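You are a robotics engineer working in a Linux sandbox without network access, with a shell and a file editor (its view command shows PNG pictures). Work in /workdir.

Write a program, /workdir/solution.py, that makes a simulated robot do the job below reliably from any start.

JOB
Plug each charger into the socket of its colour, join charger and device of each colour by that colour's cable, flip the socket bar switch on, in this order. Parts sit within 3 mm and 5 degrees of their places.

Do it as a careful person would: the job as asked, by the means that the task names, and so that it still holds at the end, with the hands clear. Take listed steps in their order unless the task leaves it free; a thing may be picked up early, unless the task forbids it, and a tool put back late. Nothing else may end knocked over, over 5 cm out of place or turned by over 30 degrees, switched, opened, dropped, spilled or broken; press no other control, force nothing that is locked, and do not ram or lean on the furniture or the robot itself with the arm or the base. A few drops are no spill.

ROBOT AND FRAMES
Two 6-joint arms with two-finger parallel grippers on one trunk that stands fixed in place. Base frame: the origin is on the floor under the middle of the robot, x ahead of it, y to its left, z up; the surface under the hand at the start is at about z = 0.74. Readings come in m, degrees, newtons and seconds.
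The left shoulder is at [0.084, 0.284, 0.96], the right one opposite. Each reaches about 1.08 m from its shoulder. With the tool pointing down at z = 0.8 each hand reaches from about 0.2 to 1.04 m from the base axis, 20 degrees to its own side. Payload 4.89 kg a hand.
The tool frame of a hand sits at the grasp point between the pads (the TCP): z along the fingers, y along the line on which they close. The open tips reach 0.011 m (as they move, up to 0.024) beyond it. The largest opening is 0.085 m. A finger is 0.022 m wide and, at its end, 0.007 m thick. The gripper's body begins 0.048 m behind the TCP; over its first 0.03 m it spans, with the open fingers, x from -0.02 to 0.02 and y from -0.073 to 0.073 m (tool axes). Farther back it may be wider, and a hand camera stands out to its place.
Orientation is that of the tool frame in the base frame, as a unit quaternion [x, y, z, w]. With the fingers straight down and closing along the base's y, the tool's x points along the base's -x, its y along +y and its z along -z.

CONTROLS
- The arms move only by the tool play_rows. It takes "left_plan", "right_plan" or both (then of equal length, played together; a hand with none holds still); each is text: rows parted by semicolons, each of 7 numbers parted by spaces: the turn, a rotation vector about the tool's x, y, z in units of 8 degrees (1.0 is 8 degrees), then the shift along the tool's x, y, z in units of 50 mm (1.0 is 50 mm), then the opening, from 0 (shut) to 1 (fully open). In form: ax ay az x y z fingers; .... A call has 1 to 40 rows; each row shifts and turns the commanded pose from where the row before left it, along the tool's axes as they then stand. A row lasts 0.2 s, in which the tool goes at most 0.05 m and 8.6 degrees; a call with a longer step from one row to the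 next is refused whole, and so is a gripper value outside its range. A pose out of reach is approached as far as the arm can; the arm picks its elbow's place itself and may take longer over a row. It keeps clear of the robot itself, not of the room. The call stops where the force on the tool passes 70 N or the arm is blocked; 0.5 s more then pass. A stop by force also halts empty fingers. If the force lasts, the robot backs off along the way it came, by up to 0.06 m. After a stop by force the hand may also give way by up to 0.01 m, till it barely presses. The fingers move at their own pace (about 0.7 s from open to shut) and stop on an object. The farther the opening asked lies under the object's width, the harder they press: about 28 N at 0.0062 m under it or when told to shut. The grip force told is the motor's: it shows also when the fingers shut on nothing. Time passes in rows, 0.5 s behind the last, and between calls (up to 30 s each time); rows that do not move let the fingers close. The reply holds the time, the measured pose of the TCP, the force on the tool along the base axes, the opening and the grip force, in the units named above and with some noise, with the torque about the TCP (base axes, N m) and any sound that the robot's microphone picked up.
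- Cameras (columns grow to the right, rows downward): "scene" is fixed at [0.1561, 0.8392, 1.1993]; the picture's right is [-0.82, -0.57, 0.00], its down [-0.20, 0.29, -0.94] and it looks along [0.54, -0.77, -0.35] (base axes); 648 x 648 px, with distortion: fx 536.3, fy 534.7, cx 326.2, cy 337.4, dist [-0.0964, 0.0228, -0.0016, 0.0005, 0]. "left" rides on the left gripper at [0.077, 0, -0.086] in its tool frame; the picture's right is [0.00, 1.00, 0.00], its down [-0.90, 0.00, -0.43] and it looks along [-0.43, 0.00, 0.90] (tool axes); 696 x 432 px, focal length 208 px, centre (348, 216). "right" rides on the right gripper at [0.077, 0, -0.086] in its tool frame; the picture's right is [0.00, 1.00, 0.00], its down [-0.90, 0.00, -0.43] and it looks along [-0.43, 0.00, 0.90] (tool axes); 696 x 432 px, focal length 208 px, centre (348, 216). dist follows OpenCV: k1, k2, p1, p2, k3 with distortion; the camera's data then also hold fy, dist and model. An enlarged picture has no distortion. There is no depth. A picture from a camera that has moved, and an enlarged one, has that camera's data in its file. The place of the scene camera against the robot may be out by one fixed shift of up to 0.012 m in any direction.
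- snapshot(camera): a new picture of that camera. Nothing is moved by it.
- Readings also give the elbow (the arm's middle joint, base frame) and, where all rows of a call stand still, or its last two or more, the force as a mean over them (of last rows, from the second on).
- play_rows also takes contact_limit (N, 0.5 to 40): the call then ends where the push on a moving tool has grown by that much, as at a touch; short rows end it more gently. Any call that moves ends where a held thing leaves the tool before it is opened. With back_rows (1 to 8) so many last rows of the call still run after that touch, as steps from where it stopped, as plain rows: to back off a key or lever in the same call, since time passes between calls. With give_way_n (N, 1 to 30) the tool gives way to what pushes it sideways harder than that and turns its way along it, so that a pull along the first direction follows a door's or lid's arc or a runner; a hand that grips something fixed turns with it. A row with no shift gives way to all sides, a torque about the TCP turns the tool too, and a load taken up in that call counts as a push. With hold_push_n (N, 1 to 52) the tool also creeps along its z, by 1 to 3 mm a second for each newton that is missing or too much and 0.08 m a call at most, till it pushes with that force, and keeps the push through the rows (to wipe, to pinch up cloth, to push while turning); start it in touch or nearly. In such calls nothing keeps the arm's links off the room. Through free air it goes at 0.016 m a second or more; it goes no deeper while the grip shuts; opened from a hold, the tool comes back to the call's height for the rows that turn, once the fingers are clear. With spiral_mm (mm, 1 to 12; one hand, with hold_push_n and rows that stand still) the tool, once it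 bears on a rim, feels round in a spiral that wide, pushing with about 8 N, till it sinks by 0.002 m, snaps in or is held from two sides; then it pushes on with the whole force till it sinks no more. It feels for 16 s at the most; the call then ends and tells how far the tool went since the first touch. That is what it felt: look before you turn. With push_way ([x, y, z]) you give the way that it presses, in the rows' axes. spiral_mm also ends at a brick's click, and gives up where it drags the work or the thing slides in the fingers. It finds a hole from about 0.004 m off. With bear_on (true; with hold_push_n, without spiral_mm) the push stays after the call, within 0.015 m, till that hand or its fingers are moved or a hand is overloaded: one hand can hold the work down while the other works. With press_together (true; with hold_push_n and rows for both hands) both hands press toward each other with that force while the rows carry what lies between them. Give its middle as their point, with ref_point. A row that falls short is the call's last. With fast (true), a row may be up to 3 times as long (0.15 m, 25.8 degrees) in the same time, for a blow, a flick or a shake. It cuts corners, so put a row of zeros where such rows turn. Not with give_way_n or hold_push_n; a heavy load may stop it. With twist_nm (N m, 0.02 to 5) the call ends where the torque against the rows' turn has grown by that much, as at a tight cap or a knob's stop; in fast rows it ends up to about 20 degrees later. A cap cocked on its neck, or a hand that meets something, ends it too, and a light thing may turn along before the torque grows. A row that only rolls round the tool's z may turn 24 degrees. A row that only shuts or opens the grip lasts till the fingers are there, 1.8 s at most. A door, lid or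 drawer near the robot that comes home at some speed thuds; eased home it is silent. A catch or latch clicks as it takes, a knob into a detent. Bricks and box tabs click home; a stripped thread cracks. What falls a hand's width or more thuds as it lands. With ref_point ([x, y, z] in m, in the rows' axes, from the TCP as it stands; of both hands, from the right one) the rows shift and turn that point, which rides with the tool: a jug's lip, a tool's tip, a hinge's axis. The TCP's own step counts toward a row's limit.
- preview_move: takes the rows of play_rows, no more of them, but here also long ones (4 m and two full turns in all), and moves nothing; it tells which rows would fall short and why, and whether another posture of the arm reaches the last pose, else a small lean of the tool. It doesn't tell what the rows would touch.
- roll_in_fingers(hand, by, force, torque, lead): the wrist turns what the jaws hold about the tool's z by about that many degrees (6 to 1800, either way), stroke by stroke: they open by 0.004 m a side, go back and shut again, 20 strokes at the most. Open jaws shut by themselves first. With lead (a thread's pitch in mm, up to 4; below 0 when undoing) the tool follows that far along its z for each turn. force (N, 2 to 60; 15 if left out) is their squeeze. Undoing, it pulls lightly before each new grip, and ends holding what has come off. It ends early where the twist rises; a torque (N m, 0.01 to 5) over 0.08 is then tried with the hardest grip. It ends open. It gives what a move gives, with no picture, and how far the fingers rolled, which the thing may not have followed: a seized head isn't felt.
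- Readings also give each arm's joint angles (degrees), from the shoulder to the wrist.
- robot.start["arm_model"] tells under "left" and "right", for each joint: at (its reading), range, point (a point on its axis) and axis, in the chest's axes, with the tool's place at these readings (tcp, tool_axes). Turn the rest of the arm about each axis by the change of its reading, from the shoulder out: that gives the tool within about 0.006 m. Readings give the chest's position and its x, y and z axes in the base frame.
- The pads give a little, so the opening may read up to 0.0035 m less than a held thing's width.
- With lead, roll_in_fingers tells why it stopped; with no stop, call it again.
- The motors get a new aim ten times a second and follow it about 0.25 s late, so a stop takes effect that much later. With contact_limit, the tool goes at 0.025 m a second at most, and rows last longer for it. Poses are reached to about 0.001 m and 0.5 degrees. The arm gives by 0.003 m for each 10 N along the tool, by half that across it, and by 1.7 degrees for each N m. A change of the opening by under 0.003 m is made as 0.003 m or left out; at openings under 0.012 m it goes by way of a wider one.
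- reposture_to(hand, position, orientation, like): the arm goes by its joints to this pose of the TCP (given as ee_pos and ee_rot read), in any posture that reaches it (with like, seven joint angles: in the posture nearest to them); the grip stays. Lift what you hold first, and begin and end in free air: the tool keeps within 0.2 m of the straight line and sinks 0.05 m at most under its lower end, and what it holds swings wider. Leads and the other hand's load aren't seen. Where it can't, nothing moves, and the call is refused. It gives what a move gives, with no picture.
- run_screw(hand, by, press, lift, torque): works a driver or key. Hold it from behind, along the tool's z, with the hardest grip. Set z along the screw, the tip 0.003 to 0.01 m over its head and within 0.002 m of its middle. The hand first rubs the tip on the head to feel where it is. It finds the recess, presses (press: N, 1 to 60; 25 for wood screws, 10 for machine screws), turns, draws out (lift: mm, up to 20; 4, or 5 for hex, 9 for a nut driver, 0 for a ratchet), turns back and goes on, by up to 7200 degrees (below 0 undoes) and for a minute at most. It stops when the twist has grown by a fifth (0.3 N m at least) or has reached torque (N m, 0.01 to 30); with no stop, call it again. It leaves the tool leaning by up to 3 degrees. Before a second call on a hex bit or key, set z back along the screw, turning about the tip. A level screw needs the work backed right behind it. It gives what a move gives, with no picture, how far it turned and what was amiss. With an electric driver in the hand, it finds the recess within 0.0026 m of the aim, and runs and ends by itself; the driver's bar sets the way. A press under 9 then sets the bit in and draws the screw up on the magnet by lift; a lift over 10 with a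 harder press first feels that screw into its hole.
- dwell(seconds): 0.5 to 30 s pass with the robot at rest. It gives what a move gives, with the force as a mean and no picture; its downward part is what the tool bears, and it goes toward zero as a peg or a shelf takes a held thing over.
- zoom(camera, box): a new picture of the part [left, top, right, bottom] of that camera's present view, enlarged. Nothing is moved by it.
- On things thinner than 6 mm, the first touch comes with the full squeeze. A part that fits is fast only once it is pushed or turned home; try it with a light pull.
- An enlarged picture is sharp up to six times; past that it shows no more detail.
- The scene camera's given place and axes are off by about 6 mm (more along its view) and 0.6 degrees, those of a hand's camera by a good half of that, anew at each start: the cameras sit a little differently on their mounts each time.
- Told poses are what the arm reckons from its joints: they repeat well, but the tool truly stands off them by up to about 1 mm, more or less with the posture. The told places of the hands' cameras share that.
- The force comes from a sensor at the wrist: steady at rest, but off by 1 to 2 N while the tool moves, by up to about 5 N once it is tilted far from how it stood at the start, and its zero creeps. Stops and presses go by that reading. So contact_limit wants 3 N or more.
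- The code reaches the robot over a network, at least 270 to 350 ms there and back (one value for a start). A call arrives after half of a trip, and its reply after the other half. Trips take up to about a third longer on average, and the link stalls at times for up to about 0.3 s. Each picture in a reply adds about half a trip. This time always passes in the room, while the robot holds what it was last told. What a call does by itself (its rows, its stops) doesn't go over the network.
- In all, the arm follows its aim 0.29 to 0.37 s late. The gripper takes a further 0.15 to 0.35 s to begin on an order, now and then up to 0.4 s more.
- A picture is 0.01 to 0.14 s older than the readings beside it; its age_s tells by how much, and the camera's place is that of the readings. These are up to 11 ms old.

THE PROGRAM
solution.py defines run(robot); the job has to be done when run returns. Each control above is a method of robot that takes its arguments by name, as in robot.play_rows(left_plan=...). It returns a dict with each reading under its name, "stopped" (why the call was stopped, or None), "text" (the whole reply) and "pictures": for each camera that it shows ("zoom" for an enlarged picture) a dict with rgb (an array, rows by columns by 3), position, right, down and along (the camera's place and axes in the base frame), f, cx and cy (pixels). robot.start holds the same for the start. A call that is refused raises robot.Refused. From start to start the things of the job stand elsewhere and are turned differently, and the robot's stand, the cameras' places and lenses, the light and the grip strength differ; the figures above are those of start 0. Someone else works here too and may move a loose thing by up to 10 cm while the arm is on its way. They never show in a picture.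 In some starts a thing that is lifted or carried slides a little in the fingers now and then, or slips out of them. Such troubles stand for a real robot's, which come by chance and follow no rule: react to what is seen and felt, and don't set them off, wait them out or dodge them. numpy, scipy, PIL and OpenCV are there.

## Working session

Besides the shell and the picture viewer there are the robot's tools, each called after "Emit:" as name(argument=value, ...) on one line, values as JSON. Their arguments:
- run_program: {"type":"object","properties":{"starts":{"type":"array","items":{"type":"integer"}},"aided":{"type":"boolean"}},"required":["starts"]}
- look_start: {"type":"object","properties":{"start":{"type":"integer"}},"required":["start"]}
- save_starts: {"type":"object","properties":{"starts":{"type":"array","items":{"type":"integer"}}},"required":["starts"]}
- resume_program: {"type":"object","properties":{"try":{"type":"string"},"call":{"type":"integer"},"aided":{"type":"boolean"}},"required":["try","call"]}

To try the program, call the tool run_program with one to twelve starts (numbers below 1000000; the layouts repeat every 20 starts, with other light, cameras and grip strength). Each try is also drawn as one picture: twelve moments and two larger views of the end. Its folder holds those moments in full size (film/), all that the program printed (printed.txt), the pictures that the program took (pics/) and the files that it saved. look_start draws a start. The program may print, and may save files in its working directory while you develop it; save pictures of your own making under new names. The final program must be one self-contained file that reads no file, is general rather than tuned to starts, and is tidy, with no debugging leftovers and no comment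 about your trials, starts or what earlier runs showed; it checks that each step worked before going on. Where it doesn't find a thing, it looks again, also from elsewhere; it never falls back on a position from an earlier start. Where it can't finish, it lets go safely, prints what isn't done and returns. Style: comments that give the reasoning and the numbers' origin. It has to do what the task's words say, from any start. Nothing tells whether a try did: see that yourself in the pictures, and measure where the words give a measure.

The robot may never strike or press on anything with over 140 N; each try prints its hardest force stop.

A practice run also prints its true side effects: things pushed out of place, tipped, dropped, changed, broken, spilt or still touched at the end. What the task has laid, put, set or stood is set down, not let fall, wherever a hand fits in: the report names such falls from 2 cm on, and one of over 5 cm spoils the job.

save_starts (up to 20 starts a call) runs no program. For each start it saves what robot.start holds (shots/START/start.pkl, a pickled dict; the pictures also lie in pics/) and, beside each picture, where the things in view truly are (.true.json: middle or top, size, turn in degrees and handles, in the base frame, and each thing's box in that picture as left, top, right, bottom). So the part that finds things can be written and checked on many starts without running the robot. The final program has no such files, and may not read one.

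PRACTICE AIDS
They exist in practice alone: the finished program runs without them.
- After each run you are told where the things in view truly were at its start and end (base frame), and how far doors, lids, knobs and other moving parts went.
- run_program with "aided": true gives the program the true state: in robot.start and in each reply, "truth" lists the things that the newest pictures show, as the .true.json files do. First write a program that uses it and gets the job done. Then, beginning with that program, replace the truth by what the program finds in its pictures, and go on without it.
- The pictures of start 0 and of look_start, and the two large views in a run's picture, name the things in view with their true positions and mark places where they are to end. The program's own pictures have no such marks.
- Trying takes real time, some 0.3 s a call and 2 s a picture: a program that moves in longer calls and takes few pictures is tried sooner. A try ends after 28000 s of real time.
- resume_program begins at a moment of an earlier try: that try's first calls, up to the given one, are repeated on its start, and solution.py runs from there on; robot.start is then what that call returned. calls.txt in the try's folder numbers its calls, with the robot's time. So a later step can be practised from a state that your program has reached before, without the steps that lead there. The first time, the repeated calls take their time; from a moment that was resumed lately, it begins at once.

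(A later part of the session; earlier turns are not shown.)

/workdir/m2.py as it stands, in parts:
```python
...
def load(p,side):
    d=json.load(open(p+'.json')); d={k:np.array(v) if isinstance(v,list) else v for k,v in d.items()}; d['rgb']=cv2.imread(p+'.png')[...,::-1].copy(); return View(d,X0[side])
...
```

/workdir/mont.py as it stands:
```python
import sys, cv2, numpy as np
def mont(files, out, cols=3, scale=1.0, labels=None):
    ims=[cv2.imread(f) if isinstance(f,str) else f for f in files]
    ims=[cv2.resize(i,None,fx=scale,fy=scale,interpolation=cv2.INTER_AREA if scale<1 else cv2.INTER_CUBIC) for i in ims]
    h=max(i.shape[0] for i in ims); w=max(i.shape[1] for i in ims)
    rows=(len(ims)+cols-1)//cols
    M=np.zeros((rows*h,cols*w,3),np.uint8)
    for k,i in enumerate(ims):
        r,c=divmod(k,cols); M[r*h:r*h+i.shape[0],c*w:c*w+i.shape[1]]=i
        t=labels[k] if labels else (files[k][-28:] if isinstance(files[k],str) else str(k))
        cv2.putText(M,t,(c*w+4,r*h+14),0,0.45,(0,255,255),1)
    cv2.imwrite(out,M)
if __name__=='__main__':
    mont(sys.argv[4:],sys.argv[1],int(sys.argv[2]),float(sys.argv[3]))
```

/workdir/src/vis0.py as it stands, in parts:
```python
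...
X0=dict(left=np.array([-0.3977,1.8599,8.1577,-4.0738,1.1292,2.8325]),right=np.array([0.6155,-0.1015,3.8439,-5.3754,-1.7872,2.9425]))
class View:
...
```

Emit:
resume_program(try="007_start0", call=66)

```text
start 0: the program ran to its end; ended at 142 s after 25 calls; force stops 0; side effects: green lead a is still touched; picture: runs/008_start0/film.png
truly, at the start (base frame, m): red charger middle [0.675, 0.34, 0.775], turned 170.0 degrees; green charger middle [0.661, 0.261, 0.775], turned 170.0 degrees; yellow charger middle [0.582, 0.357, 0.775], turned 170.0 degrees; purple charger middle [0.567, 0.279, 0.775], turned 170.0 degrees; red cable middle [0.634, -0.02, 0.746]; red wide plug middle [0.614, 0.144, 0.748], turned 91.0 degrees; red small plug middle [0.654, 0.143, 0.748], turned 88.0 degrees; green cable middle [0.55, -0.02, 0.746]; green wide plug middle [0.53, 0.144, 0.748], turned 91.0 degrees; green small plug middle [0.57, 0.143, 0.748], turned 87.0 degrees; yellow cable middle [0.634, -0.39, 0.746]; yellow wide plug middle [0.614, -0.226, 0.748], turned 91.0 degrees; yellow small plug middle [0.654, -0.227, 0.748], turned 89.0 degrees; purple cable middle [0.55, -0.39, 0.746]; purple wide plug middle [0.53, -0.226, 0.748], turned 91.0 degrees; purple small plug middle [0.57, -0.227, 0.748], turned 89.0 degrees
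truly, at the end (base frame, m): red charger middle [0.691, 0.353, 0.775], turned 174.0 degrees; green charger middle [0.795, 0.26, 0.781], turned 0.0 degrees; yellow charger middle [0.795, 0.184, 0.781], turned 13.0 degrees; purple charger middle [0.794, 0.336, 0.781], turned 10.0 degrees; red cable middle [0.635, -0.02, 0.746]; red wide plug middle [0.614, 0.144, 0.748], turned 72.0 degrees; red small plug middle [0.654, 0.143, 0.748], turned 91.0 degrees; green cable middle [0.591, 0.115, 0.757]; green wide plug middle [0.739, 0.261, 0.782], turned 173.0 degrees; green small plug middle [0.571, 0.159, 0.748], turned 158.0 degrees; yellow cable middle [0.634, -0.39, 0.746]; yellow wide plug middle [0.614, -0.226, 0.748], turned 91.0 degrees; yellow small plug middle [0.654, -0.227, 0.748], turned 89.0 degrees; purple cable middle [0.55, -0.39, 0.746]; purple wide plug middle [0.53, -0.226, 0.748], turned 91.0 degrees; purple small plug middle [0.57, -0.227, 0.748], turned 89.0 degrees
  
l touch t 117.6 [0.5304 0.1386 0.7693] e [ 0.5 -0.2  9.3] [0.1 0.2 0. ] F [0.2 0.1 0.8] T [-0.04, 0.03, -0.01] o 0.0299 0.0 stopped in row 8 (left hand): the force on the tool changed by as much as was asked; the commanded pose now lies on the row's line, as far along as the tool got ["stopped in row 8 (left hand): the force on the tool changed by as much as was asked; the commanded pose now lies on the row's line, as far along as the tool got"]
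l  t 119.0 [0.5296 0.1392 0.7705] e [-0.3  0.4 -0.3] [-0.3  0.   0. ] F [-0.4 -0.1  0.5] T [0.01, -0.08, -0.01] o 0.0299 0.1  
l fingers 0 -> 0.0159 27.8 [0.5296 0.1392 0.7704] [-0.37 -0.17  0.52] 
   see grip green [528.9482 144.6706 746.6173  89.7279  -9.363   -0.1576] 0.35 in tool [-4.1506 -0.3482 22.9596]
l lift t 123.0 [0.529  0.1388 0.8206] e [-0.6 -0.4  0.2] [0. 0. 0.] F [-0.4  0.  -0.7] T [0.0, -0.07, -0.02] o 0.0159 27.8  
   see lifted green [528.3574 144.9372 795.4663  89.6528 -12.094   -0.4264] 0.38 in tool [-4.8248 -0.3574 24.3068]
l  t 128.2 [0.7252 0.2605 0.8044] e [0.2 0.5 0.5] [ 0.2 -0.3 -0.1] F [-0.7 -0.1  0.9] T [-0.01, -0.13, 0.01] o 0.0159 27.4  
   see hand green [723.8591 261.4561 779.6159  -0.2764  -7.4827  -1.4173] 0.46 in tool [-3.5799 -0.6439 23.7142]
l  t 130.9 [0.7341 0.2597 0.8049] e [0.4 0.  0.6] [0.1 0.1 0.1] F [-1.2 -0.5 -0.2] T [0.03, -0.17, -0.02] o 0.0159 27.8  
l  t 132.0 [0.7354 0.2597 0.8049] e [-0.3  0.   0.6] [0.1 0.1 0.1] F [-1.  -1.1 -0.2] T [0.11, -0.15, -0.03] o 0.0159 27.5  
l  t 133.4 [0.7388 0.2598 0.8051] e [0.1 0.1 0.8] [0.1 0.1 0.1] F [-0.6 -1.1 -0.1] T [0.1, -0.11, -0.04] o 0.0159 27.5  
   see near green [733.9602 261.4448 782.593    0.4449   8.2059   0.7057] 0.17 in tool [-2.68   -0.5021 21.8756]
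l x0.0 t 135.5 [0.7404 0.2596 0.8049] e [-0.3 -0.1  0.6] [0.1 0.1 0.1] F [-1.   -1.02  0.08] T [0.12, -0.15, -0.04] o 0.0159 27.8  
l x1.5 t 137.0 [0.7406 0.2596 0.8051] e [-1.6 -0.1  0.8] [0.1 0.4 0.2] F [-4.97 -0.21  1.14] T [0.13, -0.07, 0.0] o 0.0159 28.0  
l x3.0 t 138.6 [0.7407 0.2597 0.8051] e [-3.   0.   0.8] [-0.   0.6  0.2] F [-11.07  -0.63   2.28] T [0.14, 0.06, 0.04] o 0.0159 27.6  
l x4.5 t 140.2 [0.7408 0.2597 0.8052] e [-4.4  0.   0.9] [-0.   0.7  0.2] F [-13.75  -1.47   2.92] T [0.08, 0.1, 0.04] o 0.0159 27.7  
l x6.0 t 141.7 [0.7409 0.2597 0.8051] e [-5.8  0.   0.8] [0.1 0.9 0.3] F [-18.52  -0.83   6.22] T [0.13, 0.17, 0.09] o 0.0159 27.2  
   see in green [735.1479 261.2119 783.1623   0.8308  10.8004   1.123 ] 0.23 in tool [-1.943  -0.6041 21.5696]
```

```bash
cd /workdir; D=$(ls -d runs/*|tail -1); head -15 $D/printed.txt; tail -3 $D/calls.txt; python3 mont.py v/a.png 3 0.9 $D/fit*.png $(ls $D/pics/*zoom.png|tail -3|head -1) $(ls $D/pics/*scene.png|tail -2)
```

```text
l  t 110.7 [0.6005 0.2001 0.8711] e [0.5 0.1 1.1] [-0.3  0.   0. ] F [-0.2 -0.3  0.6] T [0.03, -0.03, 0.0] o 0.0 22.2  
l over t 112.9 [0.5298 0.1504 0.8011] e [-0.2 -0.2  1.1] [0.1 0.2 0. ] F [0.1 0.3 0.7] T [-0.06, 0.0, 0.0] o 0.0299 0.1  
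   see lying green [528.9038 142.7733 749.7513  89.9516  -2.236   -0.0981] 0.15 in tool [ 9.1482 -0.3182 50.5349]
l  t 115.2 [0.5304 0.1386 0.7735] e [ 0.5 -0.2  0.5] [0.1 0.2 0. ] F [-0.3  0.1  0.4] T [-0.02, -0.06, -0.01] o 0.0299 0.0  
l touch t 117.6 [0.5304 0.1386 0.7693] e [ 0.5 -0.2  9.3] [0.1 0.2 0. ] F [0.2 0.1 0.8] T [-0.04, 0.03, -0.01] o 0.0299 0.0 stopped in row 8 (left hand): the force on the tool changed by as much as was asked; the commanded pose now lies on the row's line, as far along as the tool got ["stopped in row 8 (left hand): the force on the tool changed by as much as was asked; the commanded pose now lies on the row's line, as far along as the tool got"]
l  t 119.0 [0.5296 0.1392 0.7705] e [-0.3  0.4 -0.3] [-0.3  0.   0. ] F [-0.4 -0.1  0.5] T [0.01, -0.08, -0.01] o 0.0299 0.1  
l fingers 0 -> 0.0159 27.8 [0.5296 0.1392 0.7704] [-0.37 -0.17  0.52] 
   see grip green [528.9482 144.6706 746.6173  89.7279  -9.363   -0.1576] 0.35 in tool [-4.1506 -0.3482 22.9596]
l lift t 123.0 [0.529  0.1388 0.8206] e [-0.6 -0.4  0.2] [0. 0. 0.] F [-0.4  0.  -0.7] T [0.0, -0.07, -0.02] o 0.0159 27.8  
   see lifted green [528.3574 144.9372 795.4663  89.6528 -12.094   -0.4264] 0.38 in tool [-4.8248 -0.3574 24.3068]
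l  t 128.2 [0.7252 0.2605 0.8044] e [0.2 0.5 0.5] [ 0.2 -0.3 -0.1] F [-0.7 -0.1  0.9] T [-0.01, -0.13, 0.01] o 0.0159 27.4  
   see hand green [723.8591 261.4561 779.6159  -0.2764  -7.4827  -1.4173] 0.46 in tool [-3.5799 -0.6439 23.7142]
l  t 130.9 [0.7341 0.2597 0.8049] e [0.4 0.  0.6] [0.1 0.1 0.1] F [-1.2 -0.5 -0.2] T [0.03, -0.17, -0.02] o 0.0159 27.8  
l  t 132.0 [0.7354 0.2597 0.8049] e [-0.3  0.   0.6] [0.1 0.1 0.1] F [-1.  -1.1 -0.2] T [0.11, -0.15, -0.03] o 0.0159 27.5  
l  t 133.4 [0.7388 0.2598 0.8051] e [0.1 0.1 0.8] [0.1 0.1 0.1] F [-0.6 -1.1 -0.1] T [0.1, -0.11, -0.04] o 0.0159 27.5  
89 140.2 s play_rows
90 141.7 s play_rows
91 142.0 s zoom
```

View /workdir/v/a.png

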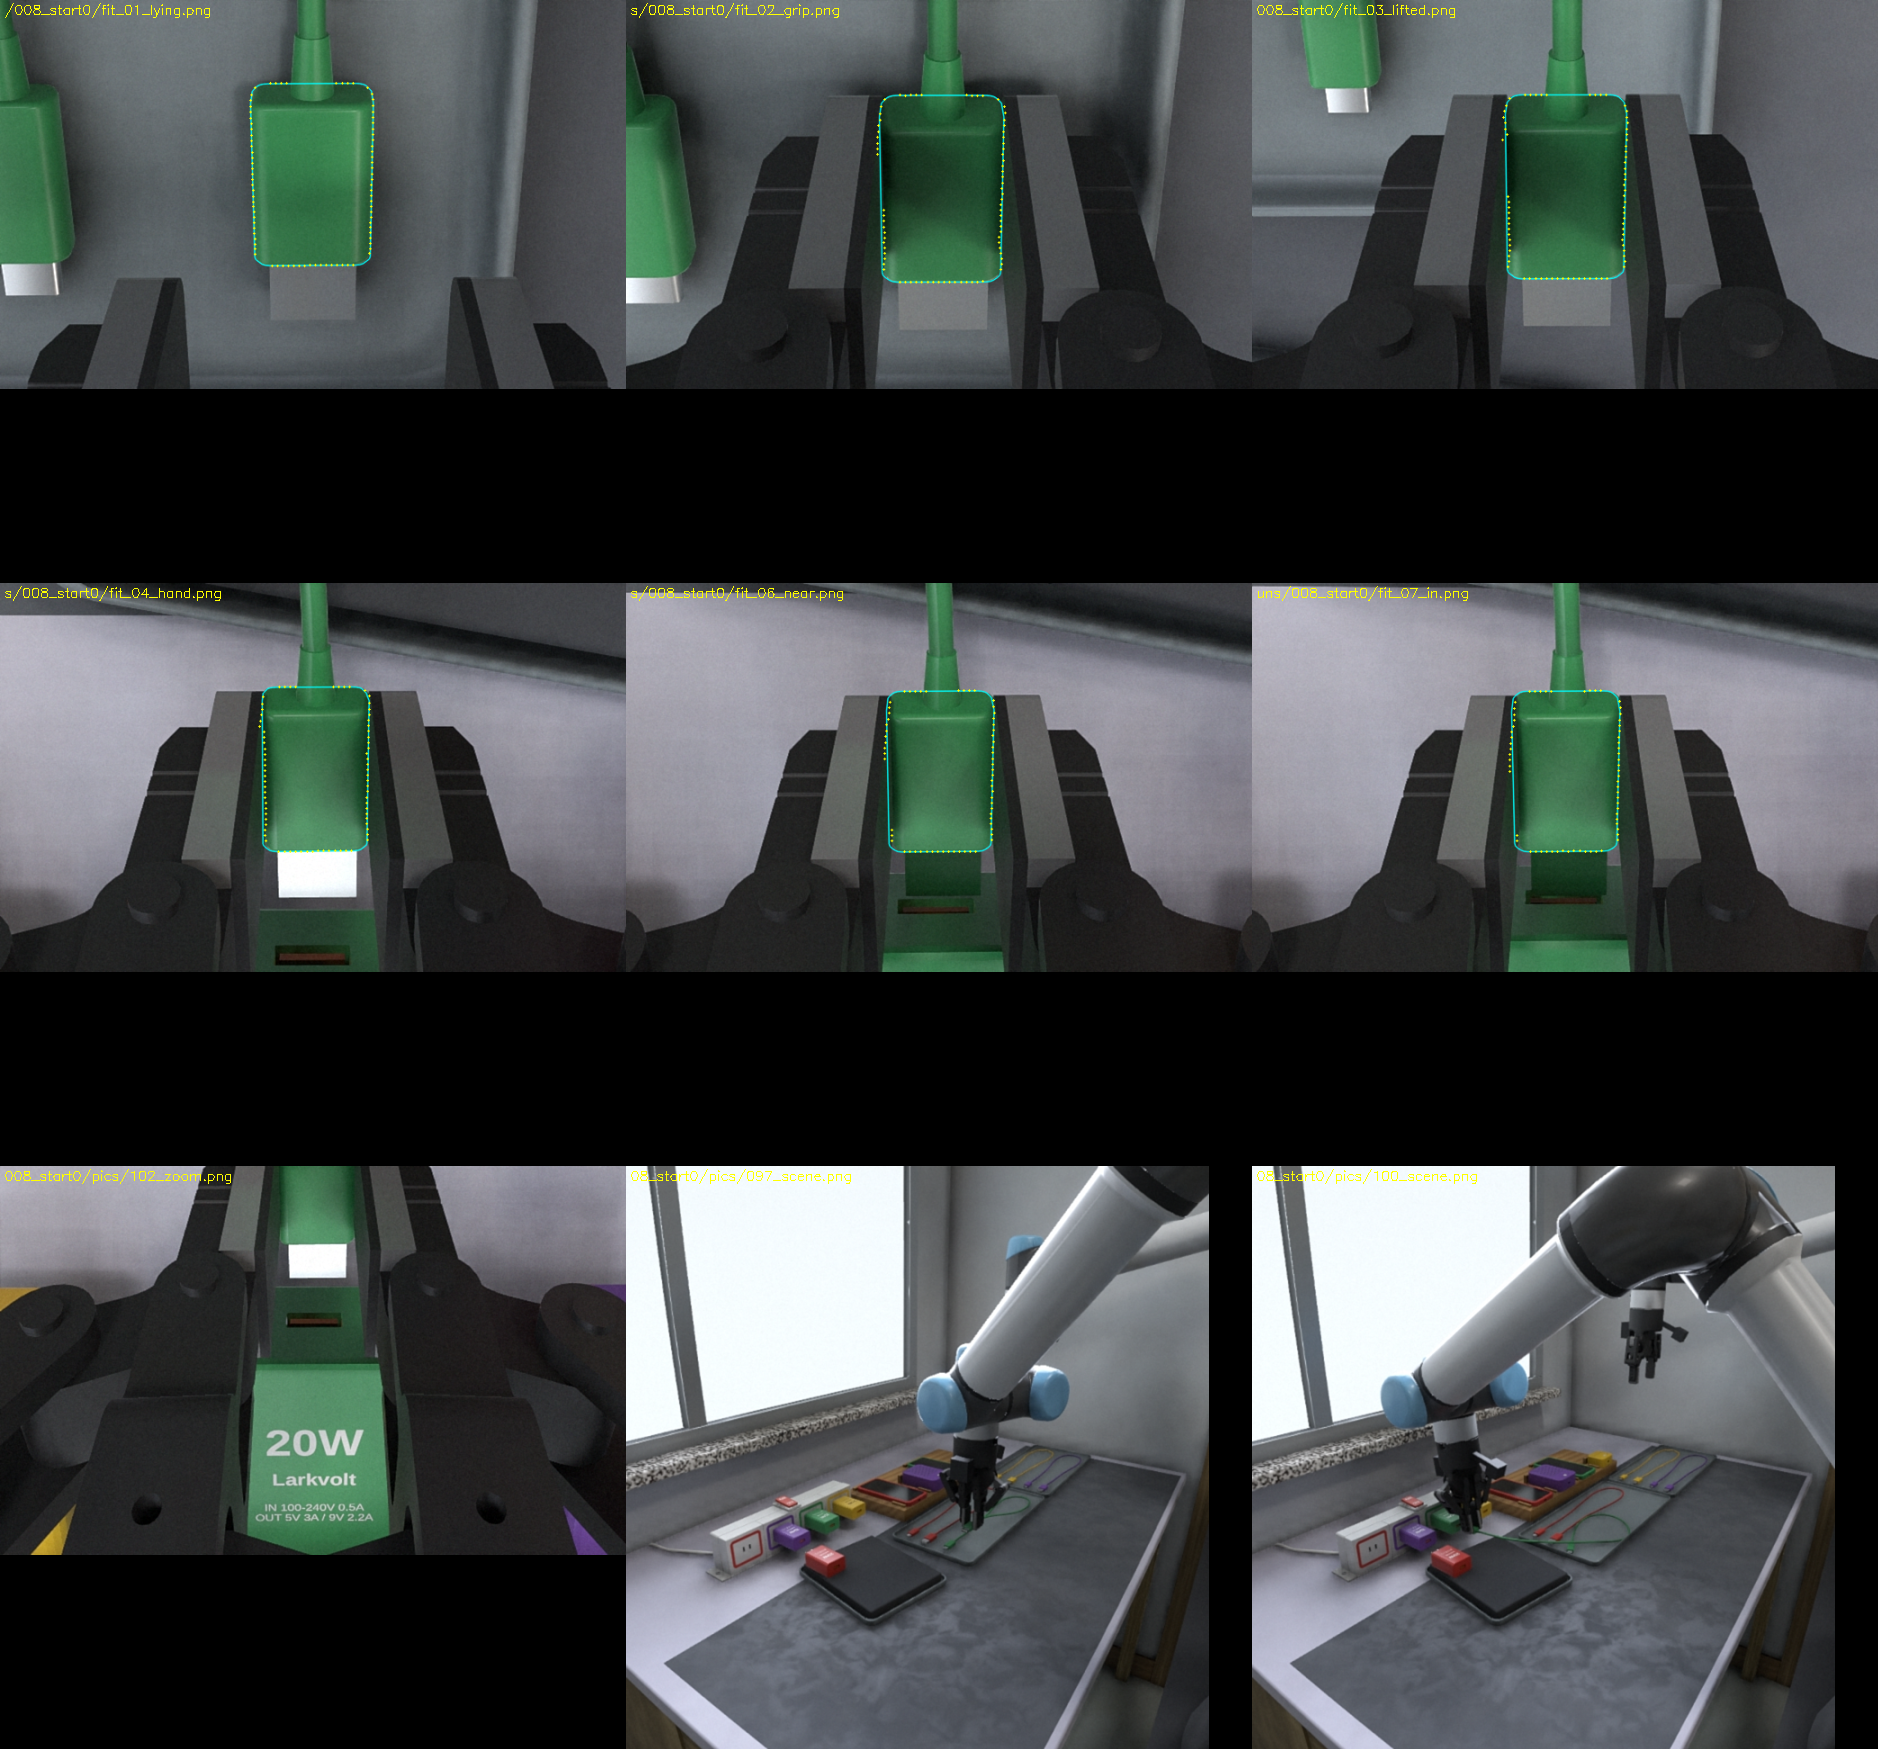

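```bash
cd /workdir; cat > m3.py <<'E'
from vis0 import *
import sys
LOG=pickle.load(open(sys.argv[1]+'/log.pkl','rb'))
DD=dict(left=np.array([-1.0,1.45,-.8]),right=np.array([-.7,-.15,-.7]))
ims=[];tags=[]
for side,p,R,pic,tag in LOG:
    v=View(pic,X0[side])
    # resample to a fixed camera-frame window
    xs=np.arange(-.11,.11,1/2500); ys=np.arange(0.0,.36,1/2500)
    u=(v.c[0]+v.f*xs[None]+0*ys[:,None]).astype(np.float32); w=(v.c[1]+v.f*ys[:,None]+0*xs[None]).astype(np.float32)
    im=cv2.remap(v.rgb[...,::-1],u,w,cv2.INTER_CUBIC); ims.append(np.clip(im*1.5,0,255).astype(np.uint8)); tags.append(tag)
    g=ni.gaussian_filter(im.astype(float),(1.5,0,0))[:,180:215].mean(1); gr=np.linalg.norm(np.gradient(g,axis=0),axis=1)
    g2=ni.gaussian_filter(im.astype(float),(1.5,0,0))[:,230:300].mean(1); gr2=np.linalg.norm(np.gradient(g2,axis=0),axis=1)
    pk=lambda gr:[(int(j),round(float(gr[j]),1)) for j in range(1,len(gr)-1) if gr[j]>2 and gr[j]==gr[max(0,j-6):j+7].max()]
    print(tag,pk(gr),'|',pk(gr2))
mont(ims[1:],'v/a.png',6,.6,tags[1:])
E
python3 m3.py runs/008_start0
```

```text
lying [(208, 10.6), (334, 4.0), (451, 2.1), (463, 2.9), (482, 2.2), (493, 28.7)] | [(207, 11.0), (333, 4.9), (463, 2.2), (493, 27.6)]
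grip [(226, 11.3), (309, 2.5), (327, 5.6), (716, 13.3), (843, 6.5)] | [(139, 8.1), (327, 4.3), (716, 13.9), (842, 6.4)]
lifted [(228, 24.7), (309, 2.6), (327, 9.6), (716, 11.6), (842, 14.1)] | [(107, 2.5), (140, 5.6), (298, 2.3), (326, 9.0), (716, 12.1), (842, 12.2)]
hand [(24, 6.5), (59, 7.0), (80, 3.0), (91, 2.2), (213, 33.5), (285, 3.8), (303, 13.3), (315, 2.1), (710, 50.0), (832, 2.1), (848, 59.7), (888, 11.4)] | [(112, 5.6), (273, 2.1), (303, 10.9), (710, 47.4), (828, 2.2), (848, 59.4), (888, 10.5)]
both [(385, 29.9), (710, 40.0), (848, 46.7), (888, 10.1)] | [(385, 31.8), (709, 41.3), (848, 50.8), (888, 9.5)]
near [(8, 2.5), (214, 28.6), (285, 3.6), (302, 12.3), (315, 2.3), (712, 12.6), (848, 10.4), (856, 6.3), (880, 3.1), (896, 8.2)] | [(111, 3.1), (296, 11.4), (313, 2.0), (712, 11.6), (847, 8.0), (882, 3.8), (895, 7.7)]
in [(214, 31.1), (285, 3.7), (296, 13.3), (314, 2.6), (712, 13.4), (847, 4.0), (855, 2.8), (872, 14.5)] | [(86, 2.4), (111, 3.1), (301, 12.8), (312, 2.0), (712, 12.4), (848, 4.4), (872, 9.6)]
```

View /workdir/v/a.png

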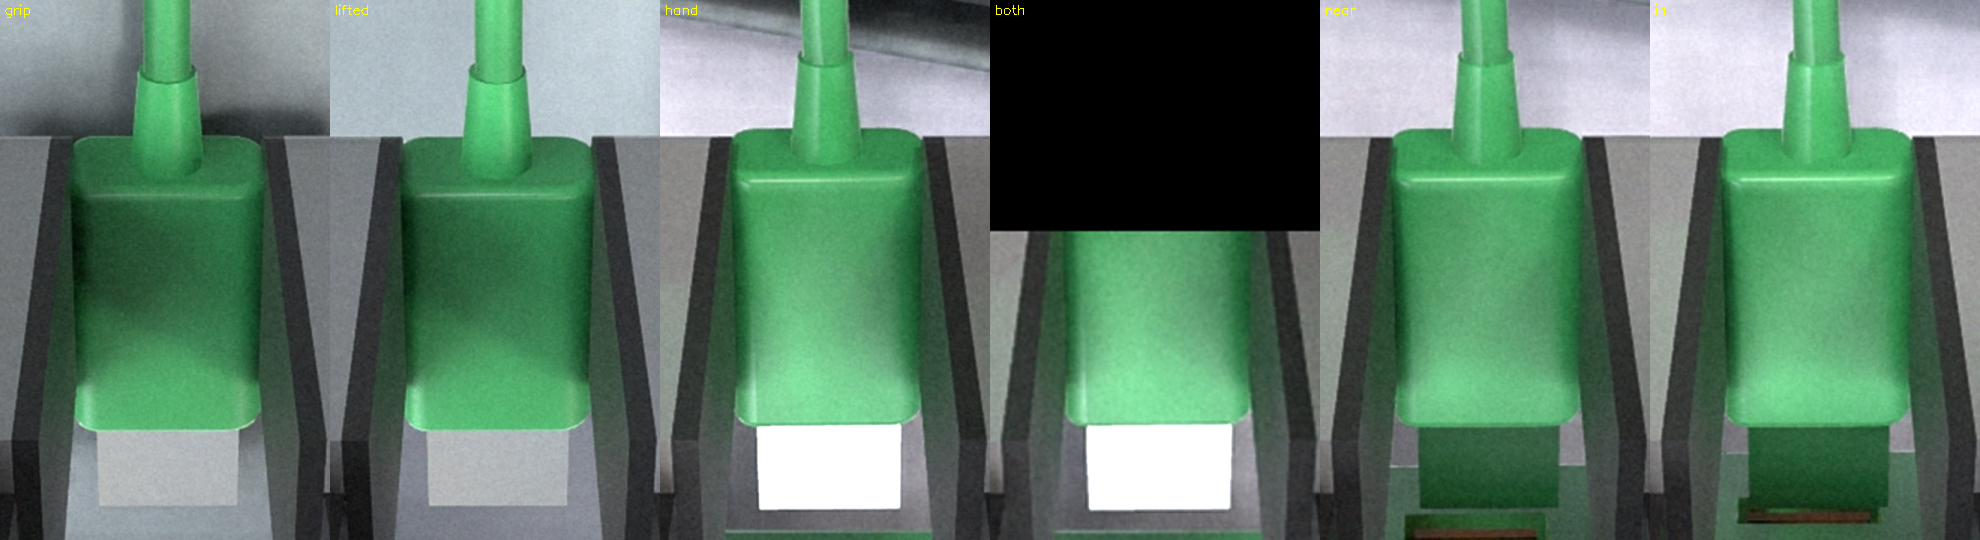

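```bash
cd /workdir; ls -la . src runs; cat src/base1.py
```

```text
.:
total 72
drwxr-xr-x  8 agent agent  4096 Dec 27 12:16 .
drwxr-xr-x 22 root  root   4096 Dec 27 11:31 ..
-rw-r--r--  1 agent agent  1504 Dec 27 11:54 cal0.py
-rw-r--r--  1 agent agent  3321 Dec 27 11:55 cal1.py
-rw-r--r--  1 agent agent  1343 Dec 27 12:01 m1.py
-rw-r--r--  1 agent agent  2880 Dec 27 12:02 m2.py
-rw-r--r--  1 agent agent  1014 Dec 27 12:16 m3.py
-rw-r--r--  1 agent agent   788 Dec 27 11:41 mont.py
drwxr-xr-x  2 agent agent  4096 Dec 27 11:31 pics
drwxr-xr-x  9 agent agent  4096 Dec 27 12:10 runs
drwxr-xr-x 22 agent agent  4096 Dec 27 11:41 shots
-rw-r--r--  1 agent agent 10538 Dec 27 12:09 solution.py
drwxr-xr-x  2 agent agent  4096 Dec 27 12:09 src
drwxr-xr-x  3 agent agent  4096 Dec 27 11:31 start0
drwxr-xr-x  2 agent agent  4096 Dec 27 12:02 v
-rw-r--r--  1 agent agent  4010 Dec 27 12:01 vis0.py

runs:
total 36
drwxr-xr-x 9 agent agent 4096 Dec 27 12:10 .
drwxr-xr-x 8 agent agent 4096 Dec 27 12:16 ..
drwxr-xr-x 4 agent agent 4096 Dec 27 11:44 002_start0
drwxr-xr-x 4 agent agent 4096 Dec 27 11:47 003_start0
drwxr-xr-x 4 agent agent 4096 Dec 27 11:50 004_start0
drwxr-xr-x 4 agent agent 4096 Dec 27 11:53 005_start0
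drwxr-xr-x 4 agent agent 4096 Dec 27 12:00 006_start0
drwxr-xr-x 4 agent agent 4096 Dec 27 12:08 007_start0
drwxr-xr-x 4 agent agent 4096 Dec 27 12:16 008_start0

src:
total 48
drwxr-xr-x 2 agent agent 4096 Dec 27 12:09 .
drwxr-xr-x 8 agent agent 4096 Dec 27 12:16 ..
-rw-r--r-- 1 agent agent 1981 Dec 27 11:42 base0.py
-rw-r--r-- 1 agent agent 3755 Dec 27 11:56 base1.py
-rw-r--r-- 1 agent agent 1271 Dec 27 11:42 ex1.py
-rw-r--r-- 1 agent agent 2146 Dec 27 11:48 ex2.py
-rw-r--r-- 1 agent agent 1410 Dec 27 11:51 ex3.py
-rw-r--r-- 1 agent agent 1959 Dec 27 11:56 ex4.py
-rw-r--r-- 1 agent agent 1303 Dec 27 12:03 ex5.py
-rw-r--r-- 1 agent agent 1662 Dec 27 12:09 ex6.py
-rw-r--r-- 1 agent agent 1133 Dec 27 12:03 exlib.py
-rw-r--r-- 1 agent agent 3988 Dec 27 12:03 vis0.py
import numpy as np, cv2, pickle, time
from scipy.spatial.transform import Rotation as Rot
np.set_printoptions(precision=4,suppress=True,linewidth=200)
DOWN = np.diag([-1.0, 1.0, -1.0])
MOUNT=np.array([0.077,0,-0.086]); AX=np.array([[0,1,0],[-0.9025,0,-0.4307],[-0.4307,0,0.9025]]).T
LOG=[]
def tool(yaw=0, pitch=0, roll=0):
    return Rot.from_euler('ZYX',[yaw,-pitch,roll],degrees=True).as_matrix() @ DOWN
class Arm:
    def __init__(s, robot, side):
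        s.robot, s.side = robot, side
        s.read(robot.start); s.grip = 1.0 if s.opening>0.06 else 0.0
        s.ap, s.aR, s.n = s.p.copy(), s.R.copy(), 1
    def read(s, r):
        s.r = r
        s.p = np.array(r[s.side+'_ee_pos']); s.R = Rot.from_quat(r[s.side+'_ee_rot']).as_matrix()
        s.opening = r[s.side+'_opening']; s.F = np.array(r.get(s.side+'_mean force',r[s.side+'_contact_force']))
    def rows(s, way, step=0.045, turn=8.0):
        p, R = s.ap, s.aR; out = []
        for q, Q in way:
            q = np.array(q, float)
            rv = Rot.from_matrix(R.T @ Q).as_rotvec()
            n = int(max(1, np.ceil(np.linalg.norm(q-p)/step), np.ceil(np.degrees(np.linalg.norm(rv))/turn)))
            d = (q-p)/n
            for i in range(n):
                out.append([*np.degrees(rv/n)/8, *(R.T @ d)/0.05, s.grip])
                R = R @ Rot.from_rotvec(rv/n).as_matrix()
            p = q
        return out
    def play(s, rows, **kw):
        txt = '; '.join(' '.join('%.5f' % v for v in r) for r in rows)
        r = s.robot.play_rows(**{s.side+'_plan': txt}, **kw); s.read(r)
        return r
    def extra(s):
        return [l for l in s.r['text'].split('\n') if not l.startswith(('left_','right_','chest','t:','left joints','right joints'))]
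    def go(s, *way, step=0.045, turn=8.0, still=0, free=True, tag='', **kw):
        rows = s.rows(way, step, turn) + [[0]*6+[s.grip]]*still
        while len(rows)>40: s.play(rows[:40]); rows=rows[40:]
        r = s.play(rows, **kw)
        s.ap, s.aR = np.array(way[-1][0],float), way[-1][1]
        e=s.p-s.ap; er=Rot.from_matrix(s.R@s.aR.T).as_rotvec()
        print(s.side[0], tag, 't',r['t'], s.p, 'e',np.round(e*1000,1),np.round(np.degrees(er),1), 'F', s.F, 'T', r[s.side+'_ft_torque'],'o',s.opening,r[s.side+'_finger_force'], r['stopped'] or '', s.extra() or '')
        if r['stopped'] or (free and np.linalg.norm(e)>0.002): s.sync()
        elif free:
            s.n=min(s.n+1,6); s.ap=s.ap+e/s.n; s.aR=Rot.from_rotvec(er/s.n).as_matrix()@s.aR
        return r
    def sync(s): s.ap, s.aR, s.n = s.p.copy(), s.R.copy(), 1
    def fingers(s, w):
        s.grip = min(1, w/0.085); r=s.play([[0]*6+[s.grip]]); print(s.side[0],'fingers',w,'->',s.opening,r[s.side+'_finger_force'],s.p,s.F,s.extra() or ''); return r
    def look(a, pts=None, margin=0.0, tag=''):
        if pts is None: box=[0,0,696,432]
        else:
            d=(np.array(pts)-a.p-a.R@MOUNT)@(a.R@AX); uv=d[:,:2]/d[:,2:]*208.1+[348,216]
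            lo, hi = uv.min(0)-margin, uv.max(0)+margin
            c = (lo+hi)/2; w = min(696,max(116, hi[0]-lo[0], (hi[1]-lo[1])*696/432)); h = w*432/696
            c = np.clip(c,[w/2,h/2],[696-w/2,432-h/2]); box=[int(round(v)) for v in (c[0]-w/2,c[1]-h/2,c[0]+w/2,c[1]+h/2)]
        r = a.robot.zoom(camera=a.side, box=box)
        LOG.append((a.side, a.p, a.R, r['pictures']['zoom'],tag)); return r['pictures']['zoom']
def cube(c,r):
    r=np.ones(3)*r
    return [np.array(c)+r*[i,j,k] for i in (-1,1) for j in (-1,1) for k in (-1,1)]
def aim(target, dist, yaw, pitch, roll=0, up=8):
    R = tool(yaw,pitch,roll); a = np.radians(25.5-up)
    return np.array(target) - dist*(R @ [-np.sin(a),0,np.cos(a)]) - R @ MOUNT, R
def run(robot):
    try: main(robot)
    finally: pickle.dump(LOG, open('log.pkl','wb'))
```

```bash
cd /workdir; cat src/vis0.py; cat src/exlib.py
```

```text
import numpy as np, cv2, pickle
from scipy.spatial.transform import Rotation as Rot
from scipy.optimize import least_squares
from scipy import ndimage as ni
np.set_printoptions(precision=3,suppress=True,linewidth=200)
W=dict(red=[1,-.5,-.5],yellow=[.6,.4,-1],green=[-.8,1,-.2],purple=[.2,-1,.8],dark=[-.33,-.33,-.33],light=[.33,.33,.33])
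X0=dict(left=np.array([-0.3977,1.8599,8.1577,-4.0738,1.1292,2.8325]),right=np.array([0.6155,-0.1015,3.8439,-5.3754,-1.7872,2.9425]))
class View:
    def __init__(s,pic,x):
        s.pic=pic; s.rgb=pic['rgb']; s.f=pic['f']; s.c=np.array([pic['cx']-.5,pic['cy']-.5])
        Rc=Rot.from_matrix(np.array([pic['right'],pic['down'],pic['along']]).T).as_matrix()
        s.C=pic['position']*1000+Rc@x[:3]; s.R=Rc@Rot.from_rotvec(x[3:]*1e-3).as_matrix(); s.sig={}
    def px(s,P):
        d=(np.asarray(P)-s.C)@s.R; return s.c+s.f*d[...,:2]/d[...,2:]
    def ray(s,uv):
        uv=np.asarray(uv,float); return np.concatenate([(uv-s.c)/s.f,np.ones(uv.shape[:-1]+(1,))],-1)@s.R.T
    def hit(s,uv,P,n):
        d=s.ray(uv); return s.C+d*(((np.array(P)-s.C)@n)/(d@n))[...,None]
    def signal(s,c):
        if c not in s.sig: s.sig[c]=cv2.GaussianBlur(s.rgb.astype(np.float32)@np.float32(W[c]),(0,0),.8)
        return s.sig[c]
    def edges(v,c,uv,n,reach,thr=1.5):
        t=np.stack([-n[:,1],n[:,0]],1); s=np.arange(-reach-1,reach+1.01,.25)
        q=uv[:,None,None]+n[:,None,None]*s[None,:,None,None]+np.arange(-2,3)[None,None,:,None]*t[:,None,None]
        prof=ni.map_coordinates(v.signal(c),[q[...,1],q[...,0]],order=1,cval=np.nan).mean(2)
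        ok=~np.isnan(prof).any(1)
        gr=-ni.gaussian_filter1d(np.nan_to_num(prof),3,axis=1,order=1,mode='nearest')*4
        j=gr.argmax(1); ok&=(j>2)&(j<len(s)-3); j=np.clip(j,1,len(s)-2); r=np.arange(len(j))
        a,b,c=gr[r,j-1],gr[r,j],gr[r,j+1]; off=s[j]+.125*(a-c)/(a-2*b+c-1e-9)
        return uv+n*off[:,None],ok&(b>thr)
def pose(x): return Rot.from_euler('ZYX',x[3:6],degrees=True).as_matrix(), x[:3]
def rbox(L,Wd,H,r,ch,x0=None):
    V=[]
    for x,ins in ((-L/2,ch),(-L/2+ch,0),(L/2-ch,0),(L/2,ch)):
        for sy in (-1,1):
            for sz in (-1,1):
                for a in np.linspace(0,np.pi/2,5):
                    V.append((x,sy*(Wd/2-r+(r-ins)*np.cos(a)),sz*(H/2-r+(r-ins)*np.sin(a))))
    return np.array(V)
def hull(v,P,gap=6):
    uv=v.px(P); h=cv2.convexHull(uv.astype(np.float32),returnPoints=False)[:,0]; c=uv[h].mean(0)
    I=[];J=[];A=[];N=[]
    for i,j in zip(h,np.roll(h,-1)):
        d=uv[j]-uv[i]; l=np.linalg.norm(d); k=int(l/gap)
        if k<1: continue
        n=np.array([d[1],-d[0]])/l; n*=np.sign(n@(uv[i]-c))
        for a in (np.arange(k)+.5)/k: I.append(i);J.append(j);A.append(a);N.append(n)
    return np.array(I),np.array(J),np.array(A)[:,None],np.array(N)
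def fit(items,x,sigma,reaches,gap=6):
    # items: (view, colour, fn(x)->world verts)
    x=np.array(x,float); x0=x.copy(); sigma=np.array(sigma,float)
    for reach in reaches:
        obs=[]
        for v,c,fn in items:
            P=fn(x); I,J,A,N=hull(v,P,gap); q,ok=v.edges(c,v.px(P[I]*(1-A)+P[J]*A),N,reach)
            obs.append((v,fn,I[ok],J[ok],A[ok],N[ok],q[ok]))
        def res(x):
            o=[]
            for v,fn,I,J,A,N,q in obs:
                P=fn(x); o.append(((v.px(P[I]*(1-A)+P[J]*A)-q)*N).sum(1))
            return np.concatenate(o+[(x-x0)/sigma*.5])
        s=least_squares(res,x,loss='cauchy',f_scale=max(.5,reach/5),x_scale=np.minimum(sigma,1)); x=s.x
    return x,np.median(np.abs(s.fun)),obs
def draw(obs,x,scale=1):
    ims={}
    for v,fn,I,J,A,N,q in obs:
        im=ims.setdefault(id(v),cv2.resize(v.rgb[...,::-1],None,fx=scale,fy=scale,interpolation=cv2.INTER_CUBIC))
        uv=(v.px(fn(x))+.5)*scale-.5; h=cv2.convexHull(uv.astype(np.float32))
        cv2.polylines(im,[(h*16).astype(np.int32)],True,(255,255,0),1,cv2.LINE_AA,4)
        for u in (q+.5)*scale-.5: cv2.circle(im,tuple(np.round(u).astype(int)),1,(0,255,255),-1)
    return list(ims.values())
DD=dict(left=np.array([-1.0,1.45,-.8]),right=np.array([-.7,-.15,-.7]))
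CH=rbox(56.5,40.1,27.1,5,1.2); WIDE=rbox(23.3,15.7,8.6,2,.6); SMALL=rbox(23.3,12.5,8,2.2,.6)
def see(a,c,verts,x,sigma,tag,reaches=(25,15,8,4,3,3),half=None):
    R,t=pose(np.array(x,float)); P=(verts*1.0)@R.T+t
    if half is not None: P=np.array(cube([0,0,0],half))@R.T+t
    v=View(a.look((P-DD[a.side])/1000,8,tag),X0[a.side])
    def body(x):
        R,t=pose(x); return verts@R.T+t
    x,m,obs=fit([(v,c,body)],x,sigma,reaches)
    cv2.imwrite('fit_%02d_%s.png'%(len(LOG),tag),draw(obs,x)[0])
    R,t=pose(x); rel=(a.R.T@R, a.R.T@(t-DD[a.side]-a.p*1000))
    print('   see',tag,c,x,'%.2f'%m,'in tool',rel[1]); return x,rel
def toolfor(a,rel,t,R=np.eye(3)):
    Rt=R@rel[0].T; return (np.array(t)-Rt@rel[1]-DD[a.side])/1000,Rt
def predicted(a,rel):
    return np.r_[a.p*1000+DD[a.side]+a.R@rel[1],Rot.from_matrix(a.R@rel[0]).as_euler('ZYX',degrees=True)]
def creep(a,p,R,xs,lim=25):
    for x in xs:
        a.go((p+[x/1000,0,0],R),still=2,free=False,tag='x%.1f'%x)
        if abs(a.F[0])>lim: break
SY=dict(yellow=185.0,green=261.1,purple=337.1,red=413.1)
```

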